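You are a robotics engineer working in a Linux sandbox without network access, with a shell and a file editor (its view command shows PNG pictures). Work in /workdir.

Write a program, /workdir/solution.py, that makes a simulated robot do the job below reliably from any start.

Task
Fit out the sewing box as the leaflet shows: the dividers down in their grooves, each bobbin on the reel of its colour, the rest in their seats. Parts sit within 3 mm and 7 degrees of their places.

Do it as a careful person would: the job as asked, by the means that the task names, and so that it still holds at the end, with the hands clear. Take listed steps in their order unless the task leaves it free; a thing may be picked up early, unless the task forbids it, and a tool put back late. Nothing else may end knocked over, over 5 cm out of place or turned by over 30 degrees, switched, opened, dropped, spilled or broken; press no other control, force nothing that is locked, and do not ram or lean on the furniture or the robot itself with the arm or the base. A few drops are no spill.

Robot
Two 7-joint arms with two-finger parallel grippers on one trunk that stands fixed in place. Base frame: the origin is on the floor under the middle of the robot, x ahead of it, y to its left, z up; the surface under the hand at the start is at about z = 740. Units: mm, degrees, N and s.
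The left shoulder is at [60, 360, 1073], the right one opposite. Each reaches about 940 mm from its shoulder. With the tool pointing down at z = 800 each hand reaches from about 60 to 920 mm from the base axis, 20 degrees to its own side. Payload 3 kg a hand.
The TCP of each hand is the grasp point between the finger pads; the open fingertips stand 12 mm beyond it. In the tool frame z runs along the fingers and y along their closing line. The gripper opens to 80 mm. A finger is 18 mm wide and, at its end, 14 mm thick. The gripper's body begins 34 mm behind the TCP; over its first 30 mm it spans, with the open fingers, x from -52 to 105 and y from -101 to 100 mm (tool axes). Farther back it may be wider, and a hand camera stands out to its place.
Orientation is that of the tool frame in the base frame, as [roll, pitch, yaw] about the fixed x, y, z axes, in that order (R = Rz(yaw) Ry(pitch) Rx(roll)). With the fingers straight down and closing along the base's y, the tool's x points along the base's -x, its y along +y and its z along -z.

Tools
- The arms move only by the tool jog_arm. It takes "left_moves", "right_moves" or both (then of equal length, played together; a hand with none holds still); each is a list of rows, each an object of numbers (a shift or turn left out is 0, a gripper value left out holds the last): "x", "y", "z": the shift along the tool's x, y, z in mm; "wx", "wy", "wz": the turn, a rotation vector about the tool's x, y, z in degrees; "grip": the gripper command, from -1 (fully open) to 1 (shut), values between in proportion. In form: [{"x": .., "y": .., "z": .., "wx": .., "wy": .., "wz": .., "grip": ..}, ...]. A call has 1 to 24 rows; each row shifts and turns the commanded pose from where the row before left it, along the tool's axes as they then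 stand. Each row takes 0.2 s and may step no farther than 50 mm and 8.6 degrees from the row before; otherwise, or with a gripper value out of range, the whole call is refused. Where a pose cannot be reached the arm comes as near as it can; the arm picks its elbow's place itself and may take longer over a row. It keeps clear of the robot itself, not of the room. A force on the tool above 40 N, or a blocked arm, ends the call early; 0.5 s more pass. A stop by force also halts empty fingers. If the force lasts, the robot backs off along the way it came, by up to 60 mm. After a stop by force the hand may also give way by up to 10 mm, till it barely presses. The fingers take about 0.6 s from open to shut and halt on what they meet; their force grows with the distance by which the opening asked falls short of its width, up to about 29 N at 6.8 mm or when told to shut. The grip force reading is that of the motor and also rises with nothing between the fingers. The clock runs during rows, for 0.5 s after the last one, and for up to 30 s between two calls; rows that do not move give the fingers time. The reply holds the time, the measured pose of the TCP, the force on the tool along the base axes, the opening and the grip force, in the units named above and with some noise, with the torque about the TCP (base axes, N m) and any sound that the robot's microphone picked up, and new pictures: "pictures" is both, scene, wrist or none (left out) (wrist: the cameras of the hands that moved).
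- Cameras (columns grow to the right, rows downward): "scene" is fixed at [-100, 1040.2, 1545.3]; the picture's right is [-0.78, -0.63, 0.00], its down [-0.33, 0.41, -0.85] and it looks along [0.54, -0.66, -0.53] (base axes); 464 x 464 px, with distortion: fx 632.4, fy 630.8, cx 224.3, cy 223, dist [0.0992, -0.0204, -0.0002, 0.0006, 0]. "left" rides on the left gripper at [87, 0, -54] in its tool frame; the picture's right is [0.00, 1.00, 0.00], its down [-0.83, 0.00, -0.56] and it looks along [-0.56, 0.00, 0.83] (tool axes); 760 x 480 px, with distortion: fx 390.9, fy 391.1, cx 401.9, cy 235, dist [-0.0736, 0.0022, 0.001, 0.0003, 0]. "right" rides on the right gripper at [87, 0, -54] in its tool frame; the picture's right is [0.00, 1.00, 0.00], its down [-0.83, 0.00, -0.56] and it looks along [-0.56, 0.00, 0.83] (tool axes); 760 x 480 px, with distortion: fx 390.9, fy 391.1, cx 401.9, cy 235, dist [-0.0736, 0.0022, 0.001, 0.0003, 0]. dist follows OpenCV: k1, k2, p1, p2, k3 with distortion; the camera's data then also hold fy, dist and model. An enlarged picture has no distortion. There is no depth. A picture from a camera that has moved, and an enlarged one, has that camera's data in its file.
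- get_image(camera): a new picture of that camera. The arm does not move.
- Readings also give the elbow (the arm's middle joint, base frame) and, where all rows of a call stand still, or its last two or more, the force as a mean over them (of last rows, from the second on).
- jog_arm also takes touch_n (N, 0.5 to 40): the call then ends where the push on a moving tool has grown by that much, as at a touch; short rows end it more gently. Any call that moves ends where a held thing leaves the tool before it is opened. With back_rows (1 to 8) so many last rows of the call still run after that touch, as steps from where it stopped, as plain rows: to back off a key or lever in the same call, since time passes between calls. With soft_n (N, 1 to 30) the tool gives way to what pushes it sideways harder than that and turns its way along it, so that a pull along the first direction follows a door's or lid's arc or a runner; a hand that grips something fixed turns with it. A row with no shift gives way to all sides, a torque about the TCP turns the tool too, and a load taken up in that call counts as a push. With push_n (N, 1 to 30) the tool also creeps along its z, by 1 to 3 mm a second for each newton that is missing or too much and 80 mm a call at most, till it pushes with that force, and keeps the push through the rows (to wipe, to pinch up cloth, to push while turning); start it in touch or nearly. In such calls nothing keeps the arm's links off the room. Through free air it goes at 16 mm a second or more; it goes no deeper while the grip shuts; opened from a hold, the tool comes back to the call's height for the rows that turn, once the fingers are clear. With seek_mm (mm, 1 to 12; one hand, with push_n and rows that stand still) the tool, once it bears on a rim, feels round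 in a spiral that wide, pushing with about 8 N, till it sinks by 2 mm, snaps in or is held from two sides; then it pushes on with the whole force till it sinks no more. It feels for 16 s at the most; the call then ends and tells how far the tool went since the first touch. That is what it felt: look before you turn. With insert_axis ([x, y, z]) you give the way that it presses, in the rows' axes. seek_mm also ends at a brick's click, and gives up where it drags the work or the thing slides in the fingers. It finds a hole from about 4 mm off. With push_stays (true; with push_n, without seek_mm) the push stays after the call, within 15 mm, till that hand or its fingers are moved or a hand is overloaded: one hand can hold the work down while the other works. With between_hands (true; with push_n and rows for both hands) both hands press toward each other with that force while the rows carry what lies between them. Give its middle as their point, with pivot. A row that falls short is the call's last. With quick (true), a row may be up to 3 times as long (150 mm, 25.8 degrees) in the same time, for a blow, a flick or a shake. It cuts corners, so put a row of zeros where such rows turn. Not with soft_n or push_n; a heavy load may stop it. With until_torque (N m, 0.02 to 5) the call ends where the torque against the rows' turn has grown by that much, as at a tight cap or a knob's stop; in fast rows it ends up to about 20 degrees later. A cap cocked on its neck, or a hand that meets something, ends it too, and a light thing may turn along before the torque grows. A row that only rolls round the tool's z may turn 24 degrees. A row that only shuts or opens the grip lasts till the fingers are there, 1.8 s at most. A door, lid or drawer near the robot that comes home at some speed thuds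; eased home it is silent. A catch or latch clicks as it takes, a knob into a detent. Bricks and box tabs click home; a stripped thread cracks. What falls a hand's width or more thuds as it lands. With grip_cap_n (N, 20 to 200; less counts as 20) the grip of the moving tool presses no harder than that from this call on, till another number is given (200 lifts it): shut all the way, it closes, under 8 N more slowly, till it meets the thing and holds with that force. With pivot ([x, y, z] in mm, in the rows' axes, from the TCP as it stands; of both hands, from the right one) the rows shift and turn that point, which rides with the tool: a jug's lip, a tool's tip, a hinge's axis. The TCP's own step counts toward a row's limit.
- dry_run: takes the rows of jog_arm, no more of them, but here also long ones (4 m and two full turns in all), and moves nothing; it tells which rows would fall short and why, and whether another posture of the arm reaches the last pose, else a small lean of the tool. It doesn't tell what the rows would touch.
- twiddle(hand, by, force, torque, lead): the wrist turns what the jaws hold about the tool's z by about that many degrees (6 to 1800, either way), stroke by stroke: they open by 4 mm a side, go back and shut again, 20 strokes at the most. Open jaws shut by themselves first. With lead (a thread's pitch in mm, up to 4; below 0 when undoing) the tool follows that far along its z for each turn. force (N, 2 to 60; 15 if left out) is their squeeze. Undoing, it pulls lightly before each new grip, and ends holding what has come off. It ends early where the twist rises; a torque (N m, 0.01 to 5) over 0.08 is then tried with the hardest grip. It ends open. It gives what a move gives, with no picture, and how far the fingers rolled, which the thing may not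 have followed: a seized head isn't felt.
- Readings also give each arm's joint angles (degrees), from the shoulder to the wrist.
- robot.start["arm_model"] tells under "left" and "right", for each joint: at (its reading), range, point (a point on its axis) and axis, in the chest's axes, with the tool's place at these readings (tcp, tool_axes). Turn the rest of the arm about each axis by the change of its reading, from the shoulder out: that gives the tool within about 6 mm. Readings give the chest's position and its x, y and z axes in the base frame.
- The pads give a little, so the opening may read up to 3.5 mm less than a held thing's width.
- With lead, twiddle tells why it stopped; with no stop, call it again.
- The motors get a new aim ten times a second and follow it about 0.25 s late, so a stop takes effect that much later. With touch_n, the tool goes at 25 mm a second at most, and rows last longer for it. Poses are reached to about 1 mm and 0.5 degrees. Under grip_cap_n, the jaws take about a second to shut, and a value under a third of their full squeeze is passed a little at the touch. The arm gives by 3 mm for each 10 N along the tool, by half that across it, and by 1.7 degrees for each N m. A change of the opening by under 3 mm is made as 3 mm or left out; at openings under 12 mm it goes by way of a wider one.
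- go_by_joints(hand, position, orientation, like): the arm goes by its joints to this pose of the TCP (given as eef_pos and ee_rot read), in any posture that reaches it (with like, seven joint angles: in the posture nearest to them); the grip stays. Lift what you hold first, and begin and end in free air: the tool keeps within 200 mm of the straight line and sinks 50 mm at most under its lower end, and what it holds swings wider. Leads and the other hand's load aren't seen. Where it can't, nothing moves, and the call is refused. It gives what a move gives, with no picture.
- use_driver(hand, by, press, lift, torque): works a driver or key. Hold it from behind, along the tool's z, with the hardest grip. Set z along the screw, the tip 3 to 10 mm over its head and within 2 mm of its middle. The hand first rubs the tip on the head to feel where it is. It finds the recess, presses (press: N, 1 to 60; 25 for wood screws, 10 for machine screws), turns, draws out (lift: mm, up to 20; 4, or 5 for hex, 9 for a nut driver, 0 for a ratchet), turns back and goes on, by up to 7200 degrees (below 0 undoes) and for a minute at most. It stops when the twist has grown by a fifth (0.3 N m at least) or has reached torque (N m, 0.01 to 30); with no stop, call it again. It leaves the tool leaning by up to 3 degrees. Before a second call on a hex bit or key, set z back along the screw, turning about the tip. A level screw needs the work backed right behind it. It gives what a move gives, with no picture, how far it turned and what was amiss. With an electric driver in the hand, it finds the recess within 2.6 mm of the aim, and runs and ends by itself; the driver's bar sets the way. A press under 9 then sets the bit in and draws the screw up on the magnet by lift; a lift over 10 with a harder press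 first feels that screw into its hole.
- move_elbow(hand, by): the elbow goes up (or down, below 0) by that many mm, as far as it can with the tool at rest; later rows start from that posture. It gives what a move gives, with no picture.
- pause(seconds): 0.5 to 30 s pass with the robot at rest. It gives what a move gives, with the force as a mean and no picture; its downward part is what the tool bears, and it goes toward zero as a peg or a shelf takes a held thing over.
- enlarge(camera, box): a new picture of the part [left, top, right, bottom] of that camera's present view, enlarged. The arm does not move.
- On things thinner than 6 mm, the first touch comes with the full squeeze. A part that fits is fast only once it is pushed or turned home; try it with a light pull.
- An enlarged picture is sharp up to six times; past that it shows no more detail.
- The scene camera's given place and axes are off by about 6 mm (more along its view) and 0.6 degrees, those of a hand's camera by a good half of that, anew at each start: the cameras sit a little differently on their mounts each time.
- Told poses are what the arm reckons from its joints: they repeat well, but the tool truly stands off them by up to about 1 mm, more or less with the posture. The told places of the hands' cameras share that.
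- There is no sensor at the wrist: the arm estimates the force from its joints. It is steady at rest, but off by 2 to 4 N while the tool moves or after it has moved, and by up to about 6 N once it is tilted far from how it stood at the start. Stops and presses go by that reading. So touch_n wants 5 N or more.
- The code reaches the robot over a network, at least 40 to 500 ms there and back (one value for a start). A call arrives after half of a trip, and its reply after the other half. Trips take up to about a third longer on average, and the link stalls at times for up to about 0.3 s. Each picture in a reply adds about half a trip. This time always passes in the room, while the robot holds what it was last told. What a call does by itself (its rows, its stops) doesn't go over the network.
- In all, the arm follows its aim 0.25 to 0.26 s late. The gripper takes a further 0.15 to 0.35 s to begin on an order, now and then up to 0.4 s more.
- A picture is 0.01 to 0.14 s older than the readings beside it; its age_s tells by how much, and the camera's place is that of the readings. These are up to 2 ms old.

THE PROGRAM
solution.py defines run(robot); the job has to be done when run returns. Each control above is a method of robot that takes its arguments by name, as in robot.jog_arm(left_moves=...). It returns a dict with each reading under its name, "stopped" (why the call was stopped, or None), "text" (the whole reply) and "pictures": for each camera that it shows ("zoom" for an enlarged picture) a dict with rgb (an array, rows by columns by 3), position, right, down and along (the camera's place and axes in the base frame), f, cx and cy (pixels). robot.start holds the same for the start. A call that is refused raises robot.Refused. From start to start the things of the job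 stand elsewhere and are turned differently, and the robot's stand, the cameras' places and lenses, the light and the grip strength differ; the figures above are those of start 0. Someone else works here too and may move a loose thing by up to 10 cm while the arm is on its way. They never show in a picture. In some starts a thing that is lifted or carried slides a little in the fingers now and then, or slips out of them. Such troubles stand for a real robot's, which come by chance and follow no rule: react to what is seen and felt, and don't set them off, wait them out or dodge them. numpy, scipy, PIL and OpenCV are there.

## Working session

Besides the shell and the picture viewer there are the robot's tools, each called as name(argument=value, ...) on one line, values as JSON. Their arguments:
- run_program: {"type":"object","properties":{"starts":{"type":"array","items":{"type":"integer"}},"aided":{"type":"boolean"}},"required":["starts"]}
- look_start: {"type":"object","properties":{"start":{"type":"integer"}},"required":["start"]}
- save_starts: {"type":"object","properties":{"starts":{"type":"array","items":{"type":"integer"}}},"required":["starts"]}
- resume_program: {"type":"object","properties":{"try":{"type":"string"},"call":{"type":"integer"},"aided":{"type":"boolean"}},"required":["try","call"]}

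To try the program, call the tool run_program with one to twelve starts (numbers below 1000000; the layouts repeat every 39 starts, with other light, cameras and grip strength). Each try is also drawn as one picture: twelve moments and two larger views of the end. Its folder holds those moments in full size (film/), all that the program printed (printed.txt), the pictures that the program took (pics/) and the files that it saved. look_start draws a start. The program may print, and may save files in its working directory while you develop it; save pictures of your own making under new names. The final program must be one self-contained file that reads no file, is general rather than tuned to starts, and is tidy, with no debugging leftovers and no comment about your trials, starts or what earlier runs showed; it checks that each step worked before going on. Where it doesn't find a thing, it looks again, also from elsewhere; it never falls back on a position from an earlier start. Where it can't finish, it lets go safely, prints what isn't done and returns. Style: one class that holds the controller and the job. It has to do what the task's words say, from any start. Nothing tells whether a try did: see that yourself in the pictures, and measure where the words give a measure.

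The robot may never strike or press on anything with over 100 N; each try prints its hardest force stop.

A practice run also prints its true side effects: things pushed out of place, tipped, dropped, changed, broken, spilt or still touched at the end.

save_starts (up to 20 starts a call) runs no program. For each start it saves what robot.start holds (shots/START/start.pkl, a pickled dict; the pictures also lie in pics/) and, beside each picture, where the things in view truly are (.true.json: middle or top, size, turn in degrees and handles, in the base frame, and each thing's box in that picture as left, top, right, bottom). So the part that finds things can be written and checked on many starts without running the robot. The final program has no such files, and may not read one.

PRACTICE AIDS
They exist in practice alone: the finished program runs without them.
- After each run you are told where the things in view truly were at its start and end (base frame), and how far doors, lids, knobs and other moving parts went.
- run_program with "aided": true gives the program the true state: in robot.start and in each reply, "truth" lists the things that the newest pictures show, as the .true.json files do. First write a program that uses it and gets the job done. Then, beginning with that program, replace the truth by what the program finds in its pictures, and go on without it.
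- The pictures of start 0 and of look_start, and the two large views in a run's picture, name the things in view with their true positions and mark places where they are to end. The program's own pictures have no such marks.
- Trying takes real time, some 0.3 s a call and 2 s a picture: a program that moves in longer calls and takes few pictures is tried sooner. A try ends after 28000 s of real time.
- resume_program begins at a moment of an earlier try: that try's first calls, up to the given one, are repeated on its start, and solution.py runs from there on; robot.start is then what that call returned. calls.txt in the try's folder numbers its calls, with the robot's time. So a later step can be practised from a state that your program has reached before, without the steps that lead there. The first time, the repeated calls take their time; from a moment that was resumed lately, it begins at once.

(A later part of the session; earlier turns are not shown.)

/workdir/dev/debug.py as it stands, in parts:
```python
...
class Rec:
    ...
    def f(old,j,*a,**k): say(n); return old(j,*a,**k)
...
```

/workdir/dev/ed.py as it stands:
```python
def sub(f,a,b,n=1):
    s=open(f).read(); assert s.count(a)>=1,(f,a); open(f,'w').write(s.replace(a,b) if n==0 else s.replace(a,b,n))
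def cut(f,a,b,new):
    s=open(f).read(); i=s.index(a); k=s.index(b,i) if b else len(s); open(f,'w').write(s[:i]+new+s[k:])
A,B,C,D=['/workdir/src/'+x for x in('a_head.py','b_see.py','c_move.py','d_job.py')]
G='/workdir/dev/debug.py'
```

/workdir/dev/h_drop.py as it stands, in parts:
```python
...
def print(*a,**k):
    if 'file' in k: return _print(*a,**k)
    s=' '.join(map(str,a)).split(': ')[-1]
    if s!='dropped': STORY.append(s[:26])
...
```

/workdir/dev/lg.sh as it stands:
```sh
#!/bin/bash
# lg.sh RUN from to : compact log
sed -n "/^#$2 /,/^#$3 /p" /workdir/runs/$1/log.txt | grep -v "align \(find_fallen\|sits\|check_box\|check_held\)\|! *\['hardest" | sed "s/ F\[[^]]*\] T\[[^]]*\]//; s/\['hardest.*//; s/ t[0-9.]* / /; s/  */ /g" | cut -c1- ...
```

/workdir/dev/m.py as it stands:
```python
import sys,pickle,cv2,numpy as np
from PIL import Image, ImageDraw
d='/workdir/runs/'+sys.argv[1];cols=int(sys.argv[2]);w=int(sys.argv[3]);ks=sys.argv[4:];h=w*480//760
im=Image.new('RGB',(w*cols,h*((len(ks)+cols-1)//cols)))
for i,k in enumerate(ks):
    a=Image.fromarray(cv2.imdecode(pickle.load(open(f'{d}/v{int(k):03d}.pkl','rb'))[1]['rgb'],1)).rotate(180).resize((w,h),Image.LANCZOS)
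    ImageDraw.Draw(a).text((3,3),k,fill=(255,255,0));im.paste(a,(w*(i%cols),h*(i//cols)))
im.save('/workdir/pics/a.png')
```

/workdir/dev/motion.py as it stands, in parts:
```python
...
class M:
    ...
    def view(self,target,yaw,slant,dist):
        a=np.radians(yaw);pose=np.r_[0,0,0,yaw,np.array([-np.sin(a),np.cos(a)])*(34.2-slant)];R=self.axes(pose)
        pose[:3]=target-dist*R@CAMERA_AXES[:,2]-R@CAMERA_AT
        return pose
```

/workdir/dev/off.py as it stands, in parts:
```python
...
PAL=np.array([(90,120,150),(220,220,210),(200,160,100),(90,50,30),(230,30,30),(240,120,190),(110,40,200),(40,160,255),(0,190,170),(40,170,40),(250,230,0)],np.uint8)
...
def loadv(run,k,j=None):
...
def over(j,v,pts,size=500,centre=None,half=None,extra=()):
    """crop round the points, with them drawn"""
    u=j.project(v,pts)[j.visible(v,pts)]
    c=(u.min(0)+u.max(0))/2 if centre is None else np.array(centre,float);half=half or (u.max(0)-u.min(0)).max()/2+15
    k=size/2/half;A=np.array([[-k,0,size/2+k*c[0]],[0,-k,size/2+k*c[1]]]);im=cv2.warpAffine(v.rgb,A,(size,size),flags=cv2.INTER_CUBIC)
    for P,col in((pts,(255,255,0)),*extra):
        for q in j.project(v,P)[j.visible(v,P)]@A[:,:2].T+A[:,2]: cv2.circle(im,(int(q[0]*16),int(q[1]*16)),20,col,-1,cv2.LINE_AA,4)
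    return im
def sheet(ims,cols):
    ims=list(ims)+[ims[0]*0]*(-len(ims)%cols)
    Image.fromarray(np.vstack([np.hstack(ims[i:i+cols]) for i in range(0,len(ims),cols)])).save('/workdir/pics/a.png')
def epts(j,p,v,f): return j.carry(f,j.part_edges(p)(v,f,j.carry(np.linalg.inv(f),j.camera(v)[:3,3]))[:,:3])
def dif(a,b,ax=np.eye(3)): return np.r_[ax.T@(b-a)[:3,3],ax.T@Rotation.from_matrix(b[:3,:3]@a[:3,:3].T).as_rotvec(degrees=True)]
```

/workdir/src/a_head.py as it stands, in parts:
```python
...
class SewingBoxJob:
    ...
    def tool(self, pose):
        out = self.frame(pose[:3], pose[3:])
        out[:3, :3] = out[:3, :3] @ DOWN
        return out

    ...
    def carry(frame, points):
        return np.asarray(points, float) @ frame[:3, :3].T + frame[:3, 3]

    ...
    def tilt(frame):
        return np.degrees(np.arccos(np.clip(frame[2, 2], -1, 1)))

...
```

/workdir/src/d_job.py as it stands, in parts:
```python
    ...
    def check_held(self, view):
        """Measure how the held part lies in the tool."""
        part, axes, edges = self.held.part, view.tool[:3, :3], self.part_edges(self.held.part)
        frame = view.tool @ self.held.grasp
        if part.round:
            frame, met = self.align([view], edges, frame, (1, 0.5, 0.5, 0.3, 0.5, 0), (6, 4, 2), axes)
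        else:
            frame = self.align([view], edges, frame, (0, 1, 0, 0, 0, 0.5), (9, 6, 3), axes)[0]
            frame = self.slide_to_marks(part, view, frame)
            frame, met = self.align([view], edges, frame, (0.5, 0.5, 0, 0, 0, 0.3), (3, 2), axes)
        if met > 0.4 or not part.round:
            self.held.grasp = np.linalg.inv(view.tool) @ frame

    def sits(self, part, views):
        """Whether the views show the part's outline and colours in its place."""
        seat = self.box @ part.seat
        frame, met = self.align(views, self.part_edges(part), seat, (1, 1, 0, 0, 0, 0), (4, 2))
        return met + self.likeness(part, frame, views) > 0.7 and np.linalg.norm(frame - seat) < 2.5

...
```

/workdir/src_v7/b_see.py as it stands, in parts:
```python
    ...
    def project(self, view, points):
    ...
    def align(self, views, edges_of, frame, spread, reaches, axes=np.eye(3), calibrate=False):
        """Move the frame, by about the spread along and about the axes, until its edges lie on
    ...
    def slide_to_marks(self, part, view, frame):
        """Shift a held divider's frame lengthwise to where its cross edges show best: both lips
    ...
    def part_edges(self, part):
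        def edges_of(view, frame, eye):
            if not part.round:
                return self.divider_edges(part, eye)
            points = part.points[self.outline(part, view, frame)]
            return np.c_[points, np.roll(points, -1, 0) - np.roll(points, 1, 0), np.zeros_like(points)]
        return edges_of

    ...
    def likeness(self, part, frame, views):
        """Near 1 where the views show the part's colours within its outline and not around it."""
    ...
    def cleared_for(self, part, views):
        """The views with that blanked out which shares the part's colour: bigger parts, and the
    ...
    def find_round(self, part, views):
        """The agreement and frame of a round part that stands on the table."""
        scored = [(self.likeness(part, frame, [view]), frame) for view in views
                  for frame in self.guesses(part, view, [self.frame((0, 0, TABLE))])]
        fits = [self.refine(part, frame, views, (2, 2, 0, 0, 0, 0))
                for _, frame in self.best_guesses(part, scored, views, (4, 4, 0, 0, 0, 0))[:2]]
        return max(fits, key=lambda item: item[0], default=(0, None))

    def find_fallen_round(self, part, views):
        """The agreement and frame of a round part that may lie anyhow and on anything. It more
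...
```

run_program(starts=[19,29,30,31,32,33], aided=true)

```text
start 19: the program ran to its end; ended at 1456 s after 442 calls; force stops 0; side effects: none; picture: runs/035_start19/film.png
truly, at the start (base frame, mm): sewing box middle [666.0, 181.0, 774.0], turned 123.0 degrees; long divider middle [702.0, 455.0, 759.0], turned 4.0 degrees; short divider middle [705.0, 419.0, 759.0], turned 4.0 degrees; short divider middle [708.0, 383.0, 759.0], turned 4.0 degrees; red cotton reel middle [450.0, 37.0, 760.0], turned 172.0 degrees; red bobbin middle [783.0, -33.0, 746.0], turned -151.0 degrees; yellow cotton reel middle [718.0, -194.0, 760.0], turned 44.0 degrees; yellow bobbin middle [610.0, -293.0, 746.0], turned 11.0 degrees; green cotton reel middle [690.0, -70.0, 760.0], turned 105.0 degrees; green bobbin middle [550.0, -158.0, 746.0], turned 138.0 degrees; blue cotton reel middle [770.0, -85.0, 760.0], turned -174.0 degrees; blue bobbin middle [388.0, 22.0, 746.0], turned -146.0 degrees; purple cotton reel middle [840.0, -128.0, 760.0], turned -101.0 degrees; purple bobbin middle [491.0, -80.0, 746.0], turned 45.0 degrees; needle tube middle [863.0, -188.0, 772.0], turned 85.0 degrees; round tape measure middle [404.0, -108.0, 750.0], turned -25.0 degrees
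truly, at the end (base frame, mm): sewing box middle [667.0, 180.0, 774.0], turned 123.0 degrees; long divider middle [667.0, 180.0, 765.0], turned -57.0 degrees; short divider middle [691.0, 142.0, 765.0], turned 33.0 degrees; short divider middle [643.0, 218.0, 765.0], turned -147.0 degrees; red cotton reel middle [692.0, 66.0, 772.0], turned 167.0 degrees; red bobbin middle [692.0, 67.0, 798.0], turned 148.0 degrees; yellow cotton reel middle [669.0, 101.0, 772.0], turned 166.0 degrees; yellow bobbin middle [671.0, 101.0, 798.0], turned 47.0 degrees; green cotton reel middle [644.0, 142.0, 772.0], turned -172.0 degrees; needle tube middle [621.0, 176.0, 784.0], turned 5.0 degrees; round tape measure middle [747.0, 127.0, 762.0], turned 106.0 degrees; tomato pincushion middle [700.0, 202.0, 774.0], turned 4.0 degrees; leaflet middle [949.0, 166.0, 873.0], turned -91.0 degrees; felt carrot middle [463.0, -519.0, 798.0], turned -90.0 degrees; divider holder middle [705.0, 419.0, 747.0], turned -86.0 degrees; blue picket middle [562.0, -524.0, 791.0], turned -90.0 degrees
#92 yellow reel ok 51 @-76,215,13/89 set_down @-67,193,20/0
#143 green reel ok 25 it is not where it was @-280,92,20/0
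#192 red bobbin ok 31 @-198,-9,5/0
#293 pincushion ok 41 set_down @8,219,19/0
#334 tape measure ok 108 @-92,131,8/177 set_down @-58,141,20/90 set_down @-53,138,8/176 set_down @-64,130,20/89 set_down @-52,135,9/3 SLID tape measure [-0.7 -1.2

start 29: the program ran to its end; ended at 1048 s after 258 calls; force stops 2, the hardest at 40 N; side effects: none; picture: runs/035_start29/film.png
truly, at the start (base frame, mm): sewing box middle [702.0, 126.0, 774.0], turned -105.0 degrees; long divider middle [591.0, 420.0, 759.0], turned -26.0 degrees; short divider middle [576.0, 388.0, 759.0], turned -26.0 degrees; short divider middle [560.0, 356.0, 759.0], turned -26.0 degrees; red cotton reel middle [613.0, -329.0, 760.0], turned 137.0 degrees; red bobbin middle [809.0, -210.0, 746.0], turned -54.0 degrees; yellow cotton reel middle [595.0, -275.0, 760.0], turned 152.0 degrees; yellow bobbin middle [714.0, -72.0, 746.0], turned -1.0 degrees; green cotton reel middle [517.0, 205.0, 760.0], turned -147.0 degrees; green bobbin middle [669.0, -96.0, 746.0], turned -160.0 degrees; blue cotton reel middle [493.0, -10.0, 760.0], turned 45.0 degrees; blue bobbin middle [594.0, -168.0, 746.0], turned -6.0 degrees; purple cotton reel middle [550.0, 107.0, 760.0], turned 111.0 degrees; purple bobbin middle [617.0, -124.0, 746.0], turned -104.0 degrees; needle tube middle [762.0, -112.0, 772.0], turned -73.0 degrees; round tape measure middle [461.0, -306.0, 750.0], turned -97.0 degrees
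truly, at the end (base frame, mm): sewing box middle [702.0, 125.0, 774.0], turned -105.0 degrees; long divider middle [701.0, 125.0, 765.0], turned -105.0 degrees; short divider middle [713.0, 168.0, 765.0], turned -15.0 degrees; short divider middle [690.0, 81.0, 765.0], turned -15.0 degrees; red cotton reel middle [769.0, 220.0, 772.0], turned -108.0 degrees; red bobbin middle [809.0, -210.0, 746.0], turned -54.0 degrees; yellow cotton reel middle [758.0, 180.0, 772.0], turned 113.0 degrees; yellow bobbin middle [714.0, -72.0, 746.0], turned -1.0 degrees; green cotton reel middle [746.0, 133.0, 772.0], turned 143.0 degrees; green bobbin middle [669.0, -96.0, 746.0], turned -160.0 degrees; blue cotton reel middle [723.0, 49.0, 772.0], turned 70.0 degrees; blue bobbin middle [594.0, -168.0, 746.0], turned -6.0 degrees; purple cotton reel middle [640.0, 24.0, 765.0], turned 67.0 degrees; purple bobbin middle [617.0, -124.0, 746.0], turned -104.0 degrees; needle tube middle [762.0, -112.0, 772.0], turned -73.0 degrees; round tape measure middle [461.0, -306.0, 750.0], turned -97.0 degrees
#43 first short divider ok 19 SLID short [-5.   0.3 -0.7]  SLID short [-5.4 -0.5 -0.3] 
#82 red reel ok 23 set_down
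#105 yellow reel ok 23 set_down
#149 purple reel FAIL 109 @113,-31,24/90 drag @110,-39,24/90 drag @110,-45,24/90 drag @111,-38,24/90 drag @111,-48,25/90 drag !row 4 (left hand): the forc @111,-41,24/90 drag !row 2 (left hand): the forc @111,-40,25/90 drag

start 30: the program ran to its end; ended at 1331 s after 420 calls; force stops 0; side effects: none; picture: runs/035_start30/film.png
truly, at the start (base frame, mm): sewing box middle [570.0, 52.0, 774.0], turned -171.0 degrees; long divider middle [591.0, 324.0, 759.0], turned -10.0 degrees; short divider middle [585.0, 288.0, 759.0], turned -10.0 degrees; short divider middle [579.0, 253.0, 759.0], turned -10.0 degrees; red cotton reel middle [814.0, -2.0, 760.0], turned 34.0 degrees; red bobbin middle [832.0, -152.0, 746.0], turned 101.0 degrees; yellow cotton reel middle [523.0, -220.0, 760.0], turned -78.0 degrees; yellow bobbin middle [734.0, 219.0, 746.0], turned 46.0 degrees; green cotton reel middle [758.0, -91.0, 760.0], turned -155.0 degrees; green bobbin middle [670.0, -97.0, 746.0], turned 71.0 degrees; blue cotton reel middle [812.0, 169.0, 760.0], turned 51.0 degrees; blue bobbin middle [818.0, -353.0, 746.0], turned 25.0 degrees; purple cotton reel middle [584.0, -377.0, 760.0], turned -92.0 degrees; purple bobbin middle [778.0, -167.0, 746.0], turned -62.0 degrees; needle tube middle [519.0, -88.0, 772.0], turned -9.0 degrees; round tape measure middle [872.0, -263.0, 750.0], turned -5.0 degrees
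truly, at the end (base frame, mm): sewing box middle [568.0, 51.0, 774.0], turned -171.0 degrees; long divider middle [568.0, 51.0, 765.0], turned 9.0 degrees; short divider middle [612.0, 58.0, 765.0], turned -81.0 degrees; short divider middle [523.0, 45.0, 765.0], turned -81.0 degrees; red cotton reel middle [682.0, 29.0, 772.0], turned -166.0 degrees; red bobbin middle [681.0, 29.0, 798.0], turned -19.0 degrees; yellow cotton reel middle [641.0, 23.0, 772.0], turned -78.0 degrees; yellow bobbin middle [642.0, 23.0, 798.0], turned 26.0 degrees; green cotton reel middle [593.0, 15.0, 772.0], turned -145.0 degrees; green bobbin middle [593.0, 16.0, 798.0], turned 87.0 degrees; blue cotton reel middle [507.0, 1.0, 772.0], turned 79.0 degrees; blue bobbin middle [507.0, 1.0, 798.0], turned 70.0 degrees; purple cotton reel middle [467.0, -5.0, 772.0], turned -68.0 degrees; purple bobbin middle [466.0, -5.0, 798.0], turned -41.0 degrees; needle tube middle [553.0, 9.0, 784.0], turned -62.0 degrees; round tape measure middle [648.0, 104.0, 762.0], turned -130.0 degrees
#39 first short divider ok 78 insert stopped at 9.4 not down @-44,0,37/9 insert stopped at 9.5 not down @-44,0,37/9
#117 second short divider ok 45 insert stopped at 9.3 not down @45,0,37/9
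#196 blue reel ok 30 @-59,-4,57/0
#269 blue bobbin ok 31 @-23,187,4/0
#321 needle tube ok 52 @9,186,7/90 set_down @-27,182,32/0
#373 pincushion ok 37 @-42,136,20/0 insert stopped at 5.3

start 31: the program ran to its end; ended at 1060 s after 271 calls; force stops 1, the hardest at 40 N; side effects: none; picture: runs/035_start31/film.png
truly, at the start (base frame, mm): sewing box middle [589.0, 199.0, 774.0], turned -52.0 degrees; long divider middle [660.0, 468.0, 759.0], turned 3.0 degrees; short divider middle [662.0, 432.0, 759.0], turned 3.0 degrees; short divider middle [664.0, 396.0, 759.0], turned 3.0 degrees; red cotton reel middle [620.0, -43.0, 760.0], turned 164.0 degrees; red bobbin middle [706.0, -58.0, 746.0], turned 130.0 degrees; yellow cotton reel middle [383.0, 36.0, 760.0], turned 19.0 degrees; yellow bobbin middle [800.0, 30.0, 746.0], turned 93.0 degrees; green cotton reel middle [498.0, -32.0, 760.0], turned 166.0 degrees; green bobbin middle [547.0, 3.0, 746.0], turned 153.0 degrees; blue cotton reel middle [575.0, -116.0, 760.0], turned 18.0 degrees; blue bobbin middle [532.0, -233.0, 746.0], turned -105.0 degrees; purple cotton reel middle [836.0, -81.0, 760.0], turned -75.0 degrees; purple bobbin middle [663.0, -146.0, 746.0], turned -157.0 degrees; needle tube middle [623.0, -97.0, 772.0], turned -40.0 degrees; round tape measure middle [737.0, -211.0, 750.0], turned -134.0 degrees
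truly, at the end (base frame, mm): sewing box middle [591.0, 198.0, 774.0], turned -52.0 degrees; long divider middle [591.0, 198.0, 765.0], turned -52.0 degrees; short divider middle [619.0, 163.0, 765.0], turned 38.0 degrees; short divider middle [563.0, 233.0, 765.0], turned 38.0 degrees; red cotton reel middle [555.0, 308.0, 772.0], turned 159.0 degrees; red bobbin middle [555.0, 309.0, 798.0], turned 155.0 degrees; yellow cotton reel middle [581.0, 276.0, 772.0], turned 6.0 degrees; yellow bobbin middle [679.0, 193.0, 762.0], turned -28.0 degrees; green cotton reel middle [609.0, 239.0, 772.0], turned 176.0 degrees; green bobbin middle [547.0, 3.0, 746.0], turned 153.0 degrees; blue cotton reel middle [664.0, 169.0, 772.0], turned 13.0 degrees; blue bobbin middle [532.0, -233.0, 746.0], turned -105.0 degrees; purple cotton reel middle [690.0, 137.0, 772.0], turned -100.0 degrees; purple bobbin middle [663.0, -146.0, 746.0], turned -157.0 degrees; needle tube middle [623.0, -97.0, 772.0], turned -40.0 degrees; round tape measure middle [737.0, -211.0, 750.0], turned -134.0 degrees
#90 yellow reel ok 29 @-44,-68,57/0
#164 yellow bobbin FAIL 107 @58,66,22/90 drag the fingers met something  @58,66,22/90 drag the fingers met something  @58,66,21/89 drag the fingers met something  @57,66,22/90 drag the fingers met something  @58,66,21/90 drag th

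start 32: the program ran to its end; ended at 1259 s after 398 calls; force stops 0; side effects: none; picture: runs/035_start32/film.png
truly, at the start (base frame, mm): sewing box middle [491.0, 53.0, 774.0], turned -4.0 degrees; long divider middle [690.0, 389.0, 759.0], turned -3.0 degrees; short divider middle [689.0, 353.0, 759.0], turned -3.0 degrees; short divider middle [687.0, 317.0, 759.0], turned -3.0 degrees; red cotton reel middle [567.0, -106.0, 760.0], turned -78.0 degrees; red bobbin middle [755.0, -110.0, 746.0], turned 147.0 degrees; yellow cotton reel middle [345.0, -82.0, 760.0], turned -122.0 degrees; yellow bobbin middle [557.0, -156.0, 746.0], turned -25.0 degrees; green cotton reel middle [385.0, -195.0, 760.0], turned -145.0 degrees; green bobbin middle [722.0, -191.0, 746.0], turned 18.0 degrees; blue cotton reel middle [624.0, 186.0, 760.0], turned 151.0 degrees; blue bobbin middle [577.0, -376.0, 746.0], turned 129.0 degrees; purple cotton reel middle [727.0, 2.0, 760.0], turned 0.0 degrees; purple bobbin middle [419.0, -130.0, 746.0], turned -88.0 degrees; needle tube middle [516.0, -160.0, 772.0], turned 16.0 degrees; round tape measure middle [606.0, -232.0, 750.0], turned 165.0 degrees
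truly, at the end (base frame, mm): sewing box middle [492.0, 52.0, 774.0], turned -4.0 degrees; long divider middle [492.0, 52.0, 765.0], turned -4.0 degrees; short divider middle [537.0, 49.0, 765.0], turned -94.0 degrees; short divider middle [447.0, 55.0, 765.0], turned -94.0 degrees; red cotton reel middle [386.0, 99.0, 772.0], turned -93.0 degrees; red bobbin middle [386.0, 99.0, 798.0], turned 8.0 degrees; yellow cotton reel middle [427.0, 96.0, 772.0], turned -157.0 degrees; yellow bobbin middle [427.0, 96.0, 798.0], turned 34.0 degrees; green cotton reel middle [474.0, 93.0, 772.0], turned -160.0 degrees; green bobbin middle [475.0, 94.0, 798.0], turned 73.0 degrees; blue cotton reel middle [563.0, 88.0, 772.0], turned 166.0 degrees; blue bobbin middle [563.0, 88.0, 798.0], turned 167.0 degrees; purple cotton reel middle [604.0, 85.0, 772.0], turned -162.0 degrees; purple bobbin middle [604.0, 85.0, 798.0], turned -83.0 degrees; needle tube middle [515.0, 91.0, 784.0], turned 36.0 degrees; round tape measure middle [402.0, 18.0, 762.0], turned -161.0 degrees
#58 second short divider ok 18 SLID short [ 0.6 -0.2  3. ] 
#119 purple reel ok 42 @156,7,20/0 it is not where it was @156,7,20/0
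#161 red bobbin ok 72 @31,-44,21/28 set_down @7,-152,9/90 set_down @140,-190,5/0
#273 thimble ok 71 @32,-135,9/90 set_down @-16,-243,9/90 set_down @-23,-219,11/0
#367 tape measure ok 31 @35,-170,10/0

start 33: the program ran to its end; ended at 1344 s after 397 calls; force stops 0; side effects: none; picture: runs/035_start33/film.png
truly, at the start (base frame, mm): sewing box middle [468.0, 129.0, 774.0], turned -159.0 degrees; long divider middle [651.0, 395.0, 759.0], turned 0.0 degrees; short divider middle [651.0, 359.0, 759.0], turned 0.0 degrees; short divider middle [651.0, 323.0, 759.0], turned 0.0 degrees; red cotton reel middle [758.0, -349.0, 760.0], turned -26.0 degrees; red bobbin middle [724.0, -238.0, 746.0], turned 96.0 degrees; yellow cotton reel middle [715.0, -82.0, 760.0], turned 60.0 degrees; yellow bobbin middle [612.0, -71.0, 746.0], turned -169.0 degrees; green cotton reel middle [771.0, 176.0, 760.0], turned -37.0 degrees; green bobbin middle [424.0, -306.0, 746.0], turned 150.0 degrees; blue cotton reel middle [681.0, -27.0, 760.0], turned -71.0 degrees; blue bobbin middle [484.0, -119.0, 746.0], turned 67.0 degrees; purple cotton reel middle [808.0, -172.0, 760.0], turned -10.0 degrees; purple bobbin middle [709.0, 25.0, 746.0], turned -93.0 degrees; needle tube middle [717.0, -201.0, 772.0], turned -2.0 degrees; round tape measure middle [636.0, -274.0, 750.0], turned -38.0 degrees
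truly, at the end (base frame, mm): sewing box middle [468.0, 129.0, 774.0], turned -159.0 degrees; long divider middle [468.0, 129.0, 765.0], turned 21.0 degrees; short divider middle [509.0, 145.0, 765.0], turned -69.0 degrees; short divider middle [426.0, 113.0, 765.0], turned -69.0 degrees; red cotton reel middle [585.0, 131.0, 772.0], turned 2.0 degrees; red bobbin middle [584.0, 131.0, 798.0], turned -158.0 degrees; yellow cotton reel middle [546.0, 117.0, 772.0], turned 75.0 degrees; yellow bobbin middle [547.0, 116.0, 798.0], turned -154.0 degrees; green cotton reel middle [501.0, 99.0, 772.0], turned -17.0 degrees; green bobbin middle [502.0, 99.0, 798.0], turned -175.0 degrees; blue cotton reel middle [419.0, 66.0, 772.0], turned -65.0 degrees; blue bobbin middle [419.0, 67.0, 798.0], turned -62.0 degrees; purple cotton reel middle [381.0, 52.0, 772.0], turned 15.0 degrees; purple bobbin middle [381.0, 52.0, 798.0], turned -103.0 degrees; needle tube middle [717.0, -201.0, 772.0], turned -2.0 degrees; round tape measure middle [636.0, -274.0, 750.0], turned -38.0 degrees
#74 red reel ok 32 @-103,210,20/0
#148 red bobbin ok 31 @-106,207,5/0
#199 blue bobbin ok 69 !row 6 (right hand): the hel it slipped out of the fing @80,168,10/90 the fingers met something  @80,168,9/90 set_down @70,143,5/0
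#279 thimble FAIL 118 it was not found it was not found it was not found @83,-371,63/0 it fell short @83,-371,63/0 it fell short @83,-371,63/0 it fell short @83,-371,63/0 it fell short
```

```bash
cd /workdir; sed -n "/^#18 /,/^#66 /p" runs/035_start30/log.txt | grep -v "align \(find_fallen\|sits\)" | sed "s/ T\[[^]]*\]//; s/\['hardest.*//; s/ t[0-9.]* / /; s/  */ /g" | cut -c1-150 | grep -v "n[0-9]* p" | head -90
```

```text
 align survey [-0.17 0.61 0.25 0. 0. 0.05] 0.88
 align refine [-1.07 -0.44 0. 0. 0. 0. ] 0.91
 align refine [-2.34 0.43 0. 0. 0. 0. ] 0.76
 align refine [-0.85 1.52 0. 0. 0. 0. ] 0.78
 align refine [-1.06 0.14 0. 0. 0. 0. ] 0.96
 align refine [-0.64 0. 0. 0. 0. 0. ] 0.34
 align refine [-1.43 0.16 0. 0. 0. 0. ] 0.96
 align refine [1.68 1.61 0. 0. 0. 0. ] 0.14
 align refine [ 0.15 -0.26 0. 0. 0. 0. ] 0.93
 align refine [-0.8 -0.76 0. 0. 0. 0. ] 0.35
 align refine [-0.32 -0.08 0. 0. 0. 0. ] 0.91
 align refine [ 3.01 -0.05 0. 0. 0. 0. ] 0.34
 align refine [0.2 0.53 0. 0. 0. 0. ] 0.92
 align refine [-3.22 -0.28 0. 0. 0. 0. ] 0.42
 align refine [ 0.2 -0.11 0. 0. 0. 0. ] 0.89
 align refine [ 1.03 -0.51 0. 0. 0. 0. ] 0.27
 align refine [-1.19 0.28 0. 0. 0. 0. ] 0.86
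 align refine [-1.15 0.32 0. 0. 0. 0. ] 0.86
 align refine [-0.66 0.57 0. 0. 0. 0. ] 0.98
 align refine [0.06 0.01 0. 0. 0. 0. ] 0.83
 align refine [-0.93 -1.31 0. 0. 0. 0. ] 0.34
 align refine [-0.33 -0.16 0. 0. 0. 0. ] 0.97
 align refine [-1.11 -0.13 0. 0. 0. 0. ] 0.28
 align refine [-0.39 0.32 0. 0. 0. 0. ] 0.91
 align refine [ 1.06 -1.72 0. 0. 0. 0. ] 0.29
 align refine [-0.16 0.25 0. 0. 0. 0. ] 0.97
 align refine [ 2.86 -0.35 0. 0. 0. 0. ] 0.19
 survey [ 569.1 51.75 739.58 -0. -0. -170.98] []
===== long divider 18
 take long divider left [590.13 323.43 770. -9.77 0. 0. ] 18.0
#21 l n14 {'touch_n': 8} p[589.8, 323.6, 770.9] r[-179.9, 0.0, 170.3] F[-0.7, -0.6, 2.0] w18.4 
 true [-1.18 0.08 -0.1 ] 0
 align check_held [ 0. 0.1 0. 0. -0. -0.16] 0.72
 align check_held [ 0.06 0.03 0. -0. 0. -0.01] 0.91
 fit [-0.34 0.12 0. 0. -0. -0.17]
 align check_box [ 0.04 0.06 0. 0. 0. -0.02] 0.93
#26 l n24 {'touch_n': 12} p[582.6, -28.1, 802.9] r[-180.0, -0.1, -171.1] F[-0.6, -0.1, 1.4] w3.2 row 20 (left hand): touch 
 squared 0.6
 true [-1.83 0.69 -0.42] 0
 align check_held [-0. 0.07 -0. 0. -0. -0.11] 0.75
 align check_held [ 0.13 -0.01 -0. 0. 0. 0.04] 0.91
 fit [-1.27 0.06 -0. 0. 0. -0.08]
 align check_box [-0.14 -0.36 0. 0. 0. 0. ] 0.93
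#34 l n13 {'touch_n': 8} p[567.5, 51.1, 776.7] r[-180.0, 0.0, -171.0] F[0.0, -0.3, 1.3] w3.2 row 13 (left hand): touch 
 insert -0.4 from [ 0.11 0.33 28.7 -0.1 0. -0.12] to [ 0.26 0.04 -0.4 0. -0. 0.08]
#38 l n16 {'touch_n': 12} p[567.4, 51.4, 790.2] r[-180.0, 0.0, -171.0] F[0.4, 0.0, 3.0] w0.0 row 15 (left hand): touch 
 pressed True 0.6
 sits long divider True 1 leave | 0.73 0.78 0.52
===== first short divider 39
 take first short divider left [564.98 291.22 770. -9.53 0. 0. ] 18.0
#42 l n14 {'touch_n': 8} p[564.6, 291.0, 770.5] r[-179.9, 0.1, 170.5] F[-1.0, -0.7, 2.0] w17.8 
 true [ 0.42 -0.12 -0.22] 0
 align check_held [ 0. 1.1 0. -0. 0. -0.9] 0.58
 align check_held [-0.03 0.02 0. -0. 0. -0.04] 0.55
 fit [ 0.07 1.12 -0. -0. 0. -0.94]
 align check_box [ 0.33 0.06 0. 0. 0. -0.05] 0.82
#47 l n24 {'touch_n': 12} p[700.6, 91.6, 802.5] r[-179.9, 0.1, 98.8] F[-0.3, -0.4, 2.1] w3.2 row 19 (left hand): touch 
 squared 0.6
 true [-0.79 0.77 -0.04] 0
 align check_held [-0. 0.99 0. -0. -0. -0.85] 0.42
 align check_held [-0.01 0.12 0. -0. -0. -0.06] 0.56
 fit [-0.51 1.12 0. -0. -0. -0.91]
 align check_box [-0.21 -0.11 0. 0. 0. 0.01] 0.83
#54 l n13 {'touch_n': 8} p[609.9, 79.5, 786.0] r[179.9, 0.3, 98.3] F[-0.4, 0.7, 3.6] w3.2 row 10 (left hand): touch 
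 insert 9.4 from [ 0.2 -0.13 29.07 0.32 0.15 179.95] to [ -0.59 -0.76 9.41 -0.15 0.47 -179.75]
 insert stopped at 9.4
#58 l n16 {'touch_n': 12} p[610.2, 78.4, 801.5] r[179.7, 0.0, 98.3] F[-0.4, 1.3, 2.8] w0.0 row 7 (left hand): touch 
 pressed False 11.9
 not down
 align find_box [-1.26 -0.79 0. 0. 0. 0. ] 0.62
 align check_box [0.17 0.04 0. 0. 0. 0.01] 0.84
```

```bash
cd /workdir && cat dev/off.py | head -60; ls runs/035_start30/v0[45]*; for r in runs/03[45]_* runs/028_*; do echo -n "$(basename $r): "; awk '/^=====/{p=$2" "$3} /^ +fit /{ if (p ~ /long|short/) printf "%s ", $0}' $r/log.txt | python3 -c "
import sys,re
s=sys.stdin.read()
print(' '.join('(%.1f,%.1f)'%(float(m.split()[1]),float(m.split()[5])) for m in re.findall(r'\[([^\]]*)\]',s)[:12]))"; done
```

```text
import sys,glob,pickle,time,numpy as np,cv2
np.set_printoptions(precision=2,suppress=True,linewidth=200)
src=''.join(open(f).read() for f in sorted(glob.glob('/workdir/src/*.py')))
S={};exec(compile(src,'core','exec'),S);globals().update({k:v for k,v in S.items() if not k.startswith('__')})
allt=pickle.load(open('/workdir/allt.pkl','rb'))
def job(s):
    return SewingBoxJob(SimpleNamespace(Refused=KeyError,start=pickle.load(open(f'/workdir/shots/{s%39}/start.pkl','rb'))))
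def view8(j,s,k):
    h,p,r=pickle.load(open(f'/workdir/runs/008_start{s}/p{k:02d}.pkl','rb'));j.read.update(r);return j.make_view(h,p)
PAL=np.array([(90,120,150),(220,220,210),(200,160,100),(90,50,30),(230,30,30),(240,120,190),(110,40,200),(40,160,255),(0,190,170),(40,170,40),(250,230,0)],np.uint8)
from PIL import Image, ImageDraw
def loadv(run,k,j=None):
    h,p,r,st=pickle.load(open(f'/workdir/runs/{run}/v{k:03d}.pkl','rb'));p['rgb']=cv2.imdecode(p['rgb'],1)
    if j is None:
        j=job(0)
        for a in('aim','mount','told_mount','table_colour','box'): setattr(j,a,st[a])
        for q in j.parts: q.frame,q.done=st['parts'][q.name]
        j.P={q.name:q for q in j.parts}
        if st['held']: j.held=SimpleNamespace(part=j.P[st['held'][0]],grasp=st['held'][1])
        ss=sorted(glob.glob(f'/workdir/runs/{run}/s*.pkl'))
        ss=[s for s in ss if 'solution' not in s]
        if ss: _,j.table,j.room,j.clutter=pickle.load(open(ss[0],'rb'))
    j.read.update(r);v=j.make_view(h,p);v.rgb=p['rgb'];return j,v
def over(j,v,pts,size=500,centre=None,half=None,extra=()):
    """crop round the points, with them drawn"""
    u=j.project(v,pts)[j.visible(v,pts)]
    c=(u.min(0)+u.max(0))/2 if centre is None else np.array(centre,float);half=half or (u.max(0)-u.min(0)).max()/2+15
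    k=size/2/half;A=np.array([[-k,0,size/2+k*c[0]],[0,-k,size/2+k*c[1]]]);im=cv2.warpAffine(v.rgb,A,(size,size),flags=cv2.INTER_CUBIC)
    for P,col in((pts,(255,255,0)),*extra):
        for q in j.project(v,P)[j.visible(v,P)]@A[:,:2].T+A[:,2]: cv2.circle(im,(int(q[0]*16),int(q[1]*16)),20,col,-1,cv2.LINE_AA,4)
    return im
def sheet(ims,cols):
    ims=list(ims)+[ims[0]*0]*(-len(ims)%cols)
    Image.fromarray(np.vstack([np.hstack(ims[i:i+cols]) for i in range(0,len(ims),cols)])).save('/workdir/pics/a.png')
def epts(j,p,v,f): return j.carry(f,j.part_edges(p)(v,f,j.carry(np.linalg.inv(f),j.camera(v)[:3,3]))[:,:3])
def dif(a,b,ax=np.eye(3)): return np.r_[ax.T@(b-a)[:3,3],ax.T@Rotation.from_matrix(b[:3,:3]@a[:3,:3].T).as_rotvec(degrees=True)]
runs/035_start30/v040.pkl
runs/035_start30/v045.pkl
runs/035_start30/v048.pkl
runs/035_start30/v059.pkl
034_start8: (-0.1,-0.2) (-0.1,-0.2) (-0.1,-0.1) (0.1,-0.3) (0.1,-0.3) (0.2,-0.4)
035_start19: (0.0,-0.0) (-0.0,0.0) (-0.1,0.1) (-0.1,0.1) (-0.1,0.1) (-0.1,0.0)
035_start29: (0.0,0.1) (0.0,0.1) (0.0,0.0) (-0.0,0.1) (0.1,-0.0) (0.1,-0.1)
035_start30: (0.1,-0.2) (0.1,-0.1) (1.1,-0.9) (1.1,-0.9) (0.9,-0.8) (0.9,-0.8) (1.1,-0.8) (0.9,-0.8) (1.3,-1.1) (1.2,-1.0) (1.0,-0.8) (0.9,-0.8)
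035_start31: (0.1,-0.1) (0.1,-0.0) (0.0,0.0) (0.1,-0.0) (-0.0,0.0) (-0.0,0.0)
035_start32: (-0.2,-0.0) (-0.1,-0.1) (-0.3,0.1) (-0.3,0.0) (-0.1,-0.1) (-0.1,-0.1)
035_start33: (-0.0,-0.1) (-0.1,-0.1) (-0.1,-0.1) (0.2,-0.3) (0.1,-0.2) (-0.0,-0.1)
028_start13: (-0.0,0.1) (-0.0,0.1) (0.1,-0.0) (0.2,-0.1)
028_start14: (0.0,-0.0) (0.1,-0.2) (-0.0,0.0)
028_start3: (0.0,-0.1) (-0.0,-0.1) (0.1,-0.1) (0.2,-0.2)
028_start34: (-0.0,-0.1) (-0.1,-0.1) (-0.1,-0.1)
028_start35: (-0.0,0.0) (-0.1,0.1) (-0.0,0.0)
028_start38: (-0.0,-0.1) (0.2,-0.2) (0.2,-0.2)
028_start5: (-0.0,-0.1) (0.4,-0.5) (0.1,-0.2) (0.1,-0.2) (-0.1,-0.1) (0.2,-0.3) (-0.0,-0.1) (-0.1,-0.1)
028_start8: (-0.1,-0.2) (-0.1,-0.2) (0.1,-0.3)
```

```bash
cd /workdir/dev && cat > t37.py <<'E'
from off import *
ims=[]
for run,k in (('035_start30',48),('035_start30',45),('035_start29',int(sys.argv[1]))):
    j,v=loadv(run,k);p=j.held.part;f=v.tool@j.held.grasp
    print(p.name,j.held.grasp[:3,3],dif(j.told_mount[v.hand],j.mount[v.hand]))
    j.check_held(v);g=v.tool@j.held.grasp
    ims.append(over(j,v,epts(j,p,v,f),600,extra=[(epts(j,p,v,g),(255,0,0))]))
sheet(ims,3)
E
ls ../runs/035_start29/v04*; python3 t37.py 49 || python3 t37.py 50
```

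```text
../runs/035_start29/v043.pkl
../runs/035_start29/v044.pkl
../runs/035_start29/v049.pkl
first short divider [-20.     0.    25.12] [ 2.02 -2.94  0.81 -0.02 -0.15  0.15]
first short divider [-20.3    0.    24.54] [ 2.02 -2.94  0.81 -0.02 -0.15  0.15]
first short divider [-20.38  -0.    24.23] [ 0.6  -0.63 -2.1  -0.07 -0.07  0.2 ]
```

View /workdir/pics/a.png

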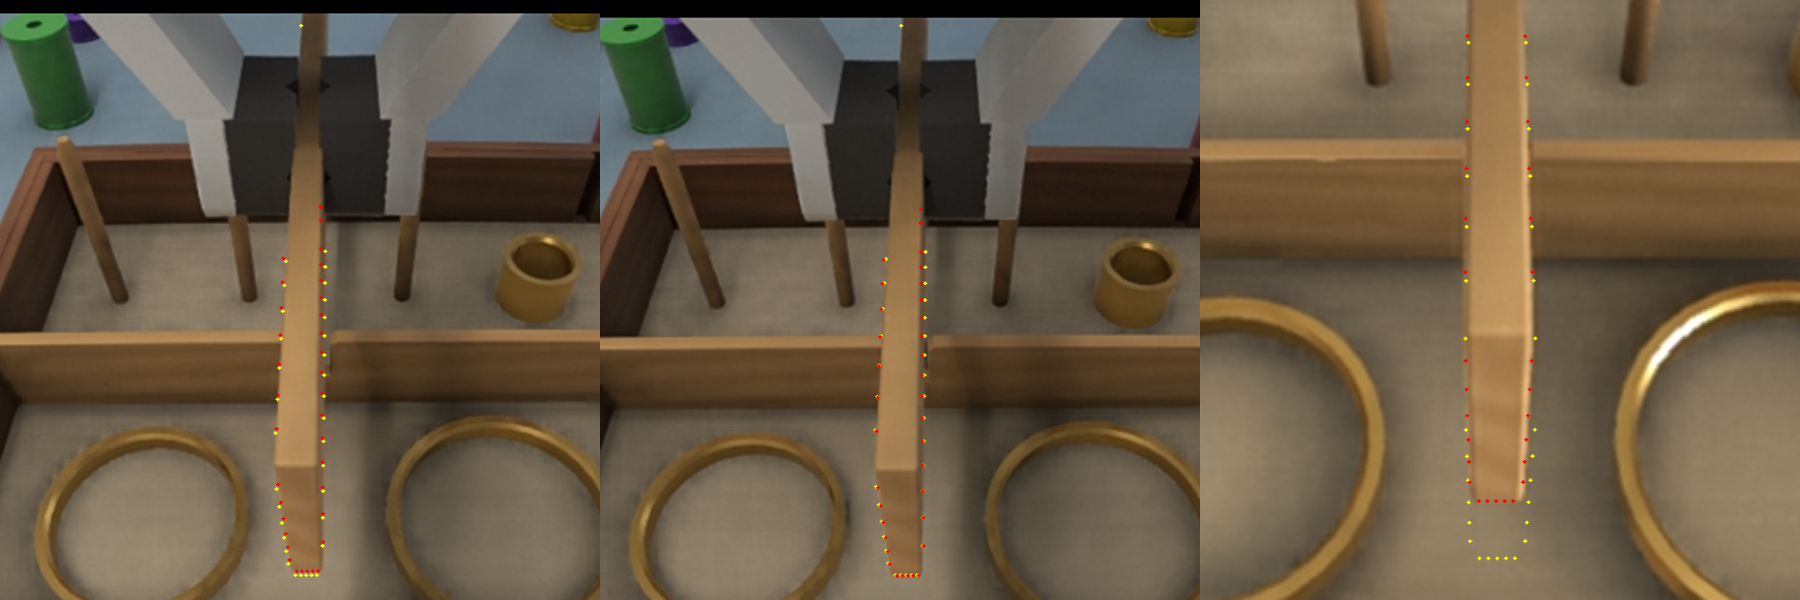

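```bash
cd /workdir && PYTHONPATH=dev python3 - <<'E'
from ed import *
cut(D,'''        part, axes, edges = self.held.part, view.tool[:3, :3]''','''    def sits(''','''        part, frame = self.held.part, view.tool @ self.held.grasp
        if part.round:
            fitted, met = self.align([view], self.part_edges(part), frame, (1, 0.5, 0.5, 0.3, 0.5, 0), (6, 4, 2), view.tool[:3, :3])
            frame = fitted if met > 0.4 else frame
        else:
            frame = self.slide_to_marks(part, view, frame)
        self.held.grasp = np.linalg.inv(view.tool) @ frame

''')
E
dev/lg.sh 035_start33 279 310 | grep -v "align" | head -50; grep -n "thimble" runs/035_start33/log.txt | head -20
```

```text
#279 l n3 p[380.7, 52.2, 867.1] r[-180.0, 0.1, 141.5] w26.4 
 sits purple bobbin True 1 leave | 0.8 0.39 0.68
===== thimble 279
#280 l n21 p[399.5, 519.9, 1050.2] r[-179.9, 0.0, 180.0] w26.4 
#281 r n19 p[660.7, -141.3, 817.3] r[-179.8, -0.2, -168.8] w33.3 
 take thimble right [ 661.53 -140.81 759. 11.28 -0. 0. ] 33.0
#282 r n2 p[661.5, -141.3, 803.7] r[179.7, 0.1, -168.8] w33.3 
#283 r n14 {'touch_n': 8} p[661.5, -140.4, 760.2] r[179.7, 0.1, -168.8] w33.3 
#284 r n1 p[661.6, -140.5, 759.1] r[179.7, 0.1, -168.8] w19.1 
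#285 r n2 p[661.8, -140.7, 804.4] r[-179.8, -0.1, -168.8] w19.5 
#286 r n2 p[661.7, -141.1, 842.6] r[-179.9, -0.1, -168.8] w19.1 
#287 r n8 p[471.7, 38.7, 841.9] r[179.9, -0.2, -136.0] w19.1 
 DROP thimble 0.9
#288 r n3 p[401.5, 106.0, 842.0] r[-179.7, 0.1, -124.0] w31.0 
#289 r n1 p[401.1, 106.3, 842.1] r[-179.8, 0.1, -124.0] w37.0 
#290 r n4 p[400.7, 105.6, 912.3] r[-179.8, 0.1, -124.0] w37.0 
#291 r n22 p[400.4, -420.6, 1048.8] r[-180.0, 0.0, -179.9] w37.0 
#292 l n19 p[410.5, 76.6, 1013.8] r[180.0, -8.8, -139.6] w79.9 
#293 l n15 p[399.0, 164.5, 1013.8] r[-179.9, -9.0, 150.6] w79.9 
#294 l n15 p[478.0, 206.0, 1013.6] r[-180.0, -8.8, 80.6] w79.9 
#295 l n22 p[344.5, 65.9, 995.2] r[179.8, -8.8, -146.9] w79.9 
#296 l n15 p[344.2, 144.8, 995.4] r[179.8, -8.9, 143.3] w79.9 
#297 l n15 p[418.7, 173.4, 995.4] r[179.7, -8.8, 73.7] w79.9 
#298 l n23 p[461.0, 53.0, 913.7] r[179.7, -9.0, -144.2] w79.9 
#299 l n15 p[458.0, 88.8, 913.8] r[180.0, -8.7, 146.2] w79.9 
#300 l n15 p[490.4, 102.6, 914.1] r[-179.8, -9.1, 75.7] w79.9 
#301 l n20 p[399.6, 520.3, 1050.7] r[179.8, 0.2, -180.0] w79.9 
#302 r n20 p[245.2, -13.8, 904.1] r[179.7, -9.5, 168.7] w79.9 
#303 r n15 p[259.4, -38.8, 904.0] r[-179.9, -9.3, -121.6] w79.9 
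#304 r n15 p[287.9, -33.9, 904.4] r[179.8, -9.2, -51.5] w79.9 
#305 r n23 p[400.5, -420.2, 1049.8] r[179.9, 0.1, -180.0] w79.9 
#306 l n17 p[395.8, 166.2, 1066.2] r[179.9, -14.2, 180.0] w79.9 
#307 l n15 p[435.9, 466.8, 1066.9] r[179.8, -14.2, 180.0] w79.9 
#308 l n12 p[630.3, 466.7, 1048.7] r[179.9, -3.8, 179.9] w79.9 
#309 l n15 p[629.8, 167.2, 1048.7] r[179.9, -3.8, 179.9] w79.9 
#310 l n19 p[400.2, 520.7, 1051.1] r[179.9, -0.3, -180.0] w79.9 
537:===== thimble 279
541:      take thimble right [ 661.53 -140.81  759.     11.28   -0.      0.  ] 33.0
548:    DROP thimble 0.9
639:      sits thimble False 3 find_again | 0.26 -0.18 1.59
742:      sits thimble False 3 find_again | 0.29 -0.16 1.83
776:      sits thimble False 3 find_again | 0.28 -0.14 2.18
808:    found thimble [254. 444. 804.] tilt 0
817:    found thimble [254. 444. 804.] tilt 0
826:    found thimble [254. 444. 804.] tilt 0
835:    found thimble [254. 444. 804.] tilt 0
```

```bash
cd /workdir && python3 dev/m.py 035_start33 3 560 292 293 295 298 306 302
```

```text
(no output)
```

View /workdir/pics/a.png

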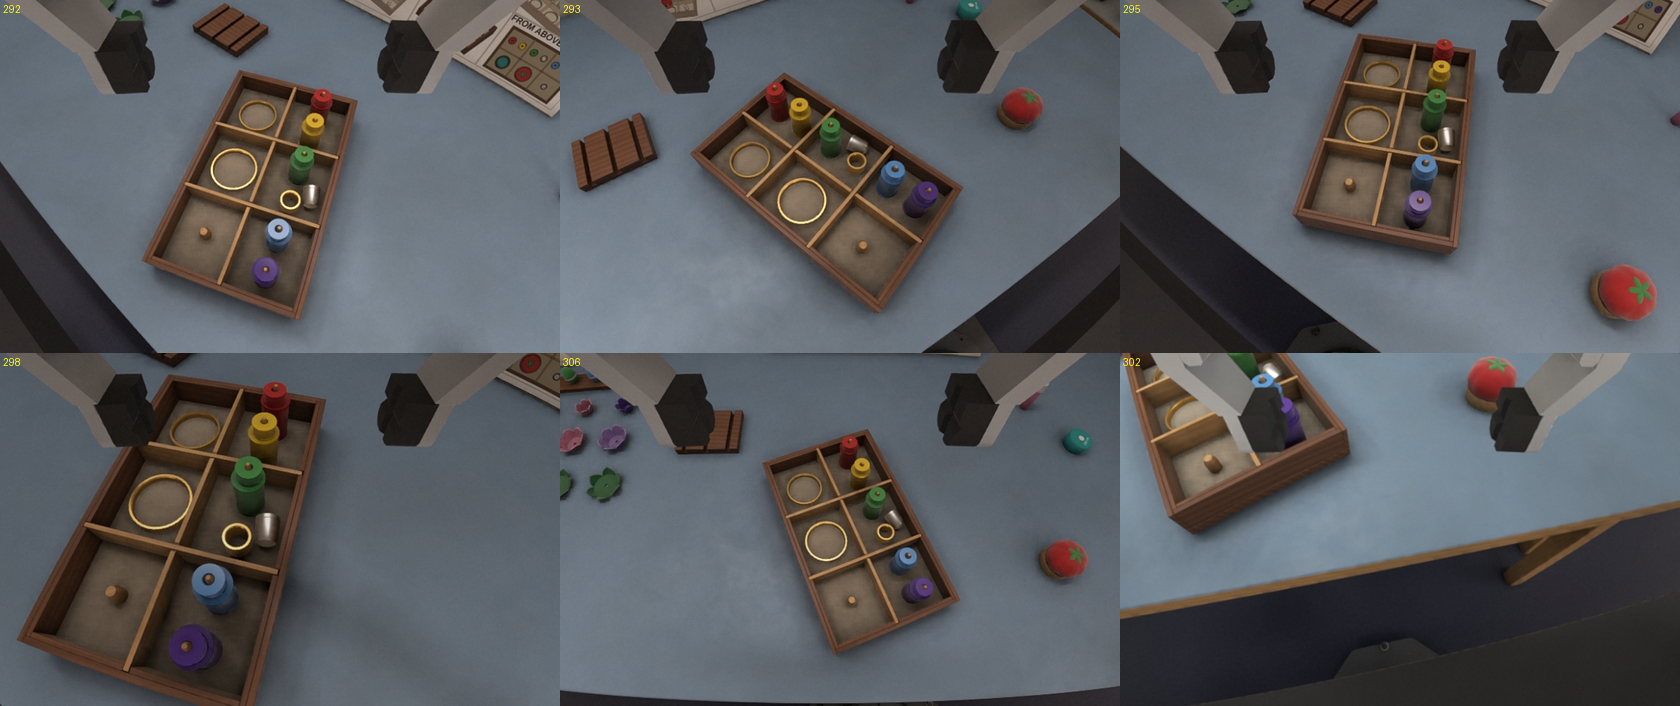

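```bash
cd /workdir/dev && cat > t38.py <<'E'
from off import *
run=sys.argv[1];name=sys.argv[2];ims=[]
for a in sys.argv[3:]:
    ks=[int(a)+i for i in range(3)]
    j,v=loadv(run,ks[0]);vs=[v]+[loadv(run,k,j)[1] for k in ks[1:]];p=j.P[name]
    c=j.cleared_for(p,vs);r=j.find_round(p,c);f=j.find_fallen_round(p,c)
    for tag,(ag,fr) in(('stand',r),('fallen',f)):
        if fr is not None: print(a,tag,round(ag,2),'like',round(j.likeness(p,fr,c),2),j.carry(np.linalg.inv(j.box),j.carry(fr,p.middle)),round(j.tilt(fr)))
    spot=j.carry(j.box,eval(os.environ['AT'])) if (os:=__import__('os')).environ.get('AT') else j.carry(f[1],p.middle)
    for v,cv in zip(vs,c):
        u=j.project(v,spot[None])[0];e=epts(j,p,v,f[1]) if f[1] is not None else spot[None]
        ims.append(over(j,v,e,280,centre=u,half=45));w=SimpleNamespace(**{**vars(v),'rgb':PAL[cv.labels]});ims.append(over(j,w,e,280,centre=u,half=45))
sheet(ims,6)
E
AT="(10,64,22)" python3 t38.py 035_start33 thimble 292 295 298
```

```text
292 stand 0.63 like 0.33 [ -8.6 -46.8  11.6] 0
292 fallen 0.71 like 0.43 [ -9.31 -43.4   11.93] 90
295 stand 0.71 like 0.34 [ 0.25 64.77 11.6 ] 0
295 fallen 0.91 like 0.4 [ 4.85 58.96 21.33] 0
298 stand 0.59 like 0.43 [-89.77 -31.19  11.6 ] 0
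298 fallen 0.94 like 0.65 [236.58  62.49  26.25] 25
```

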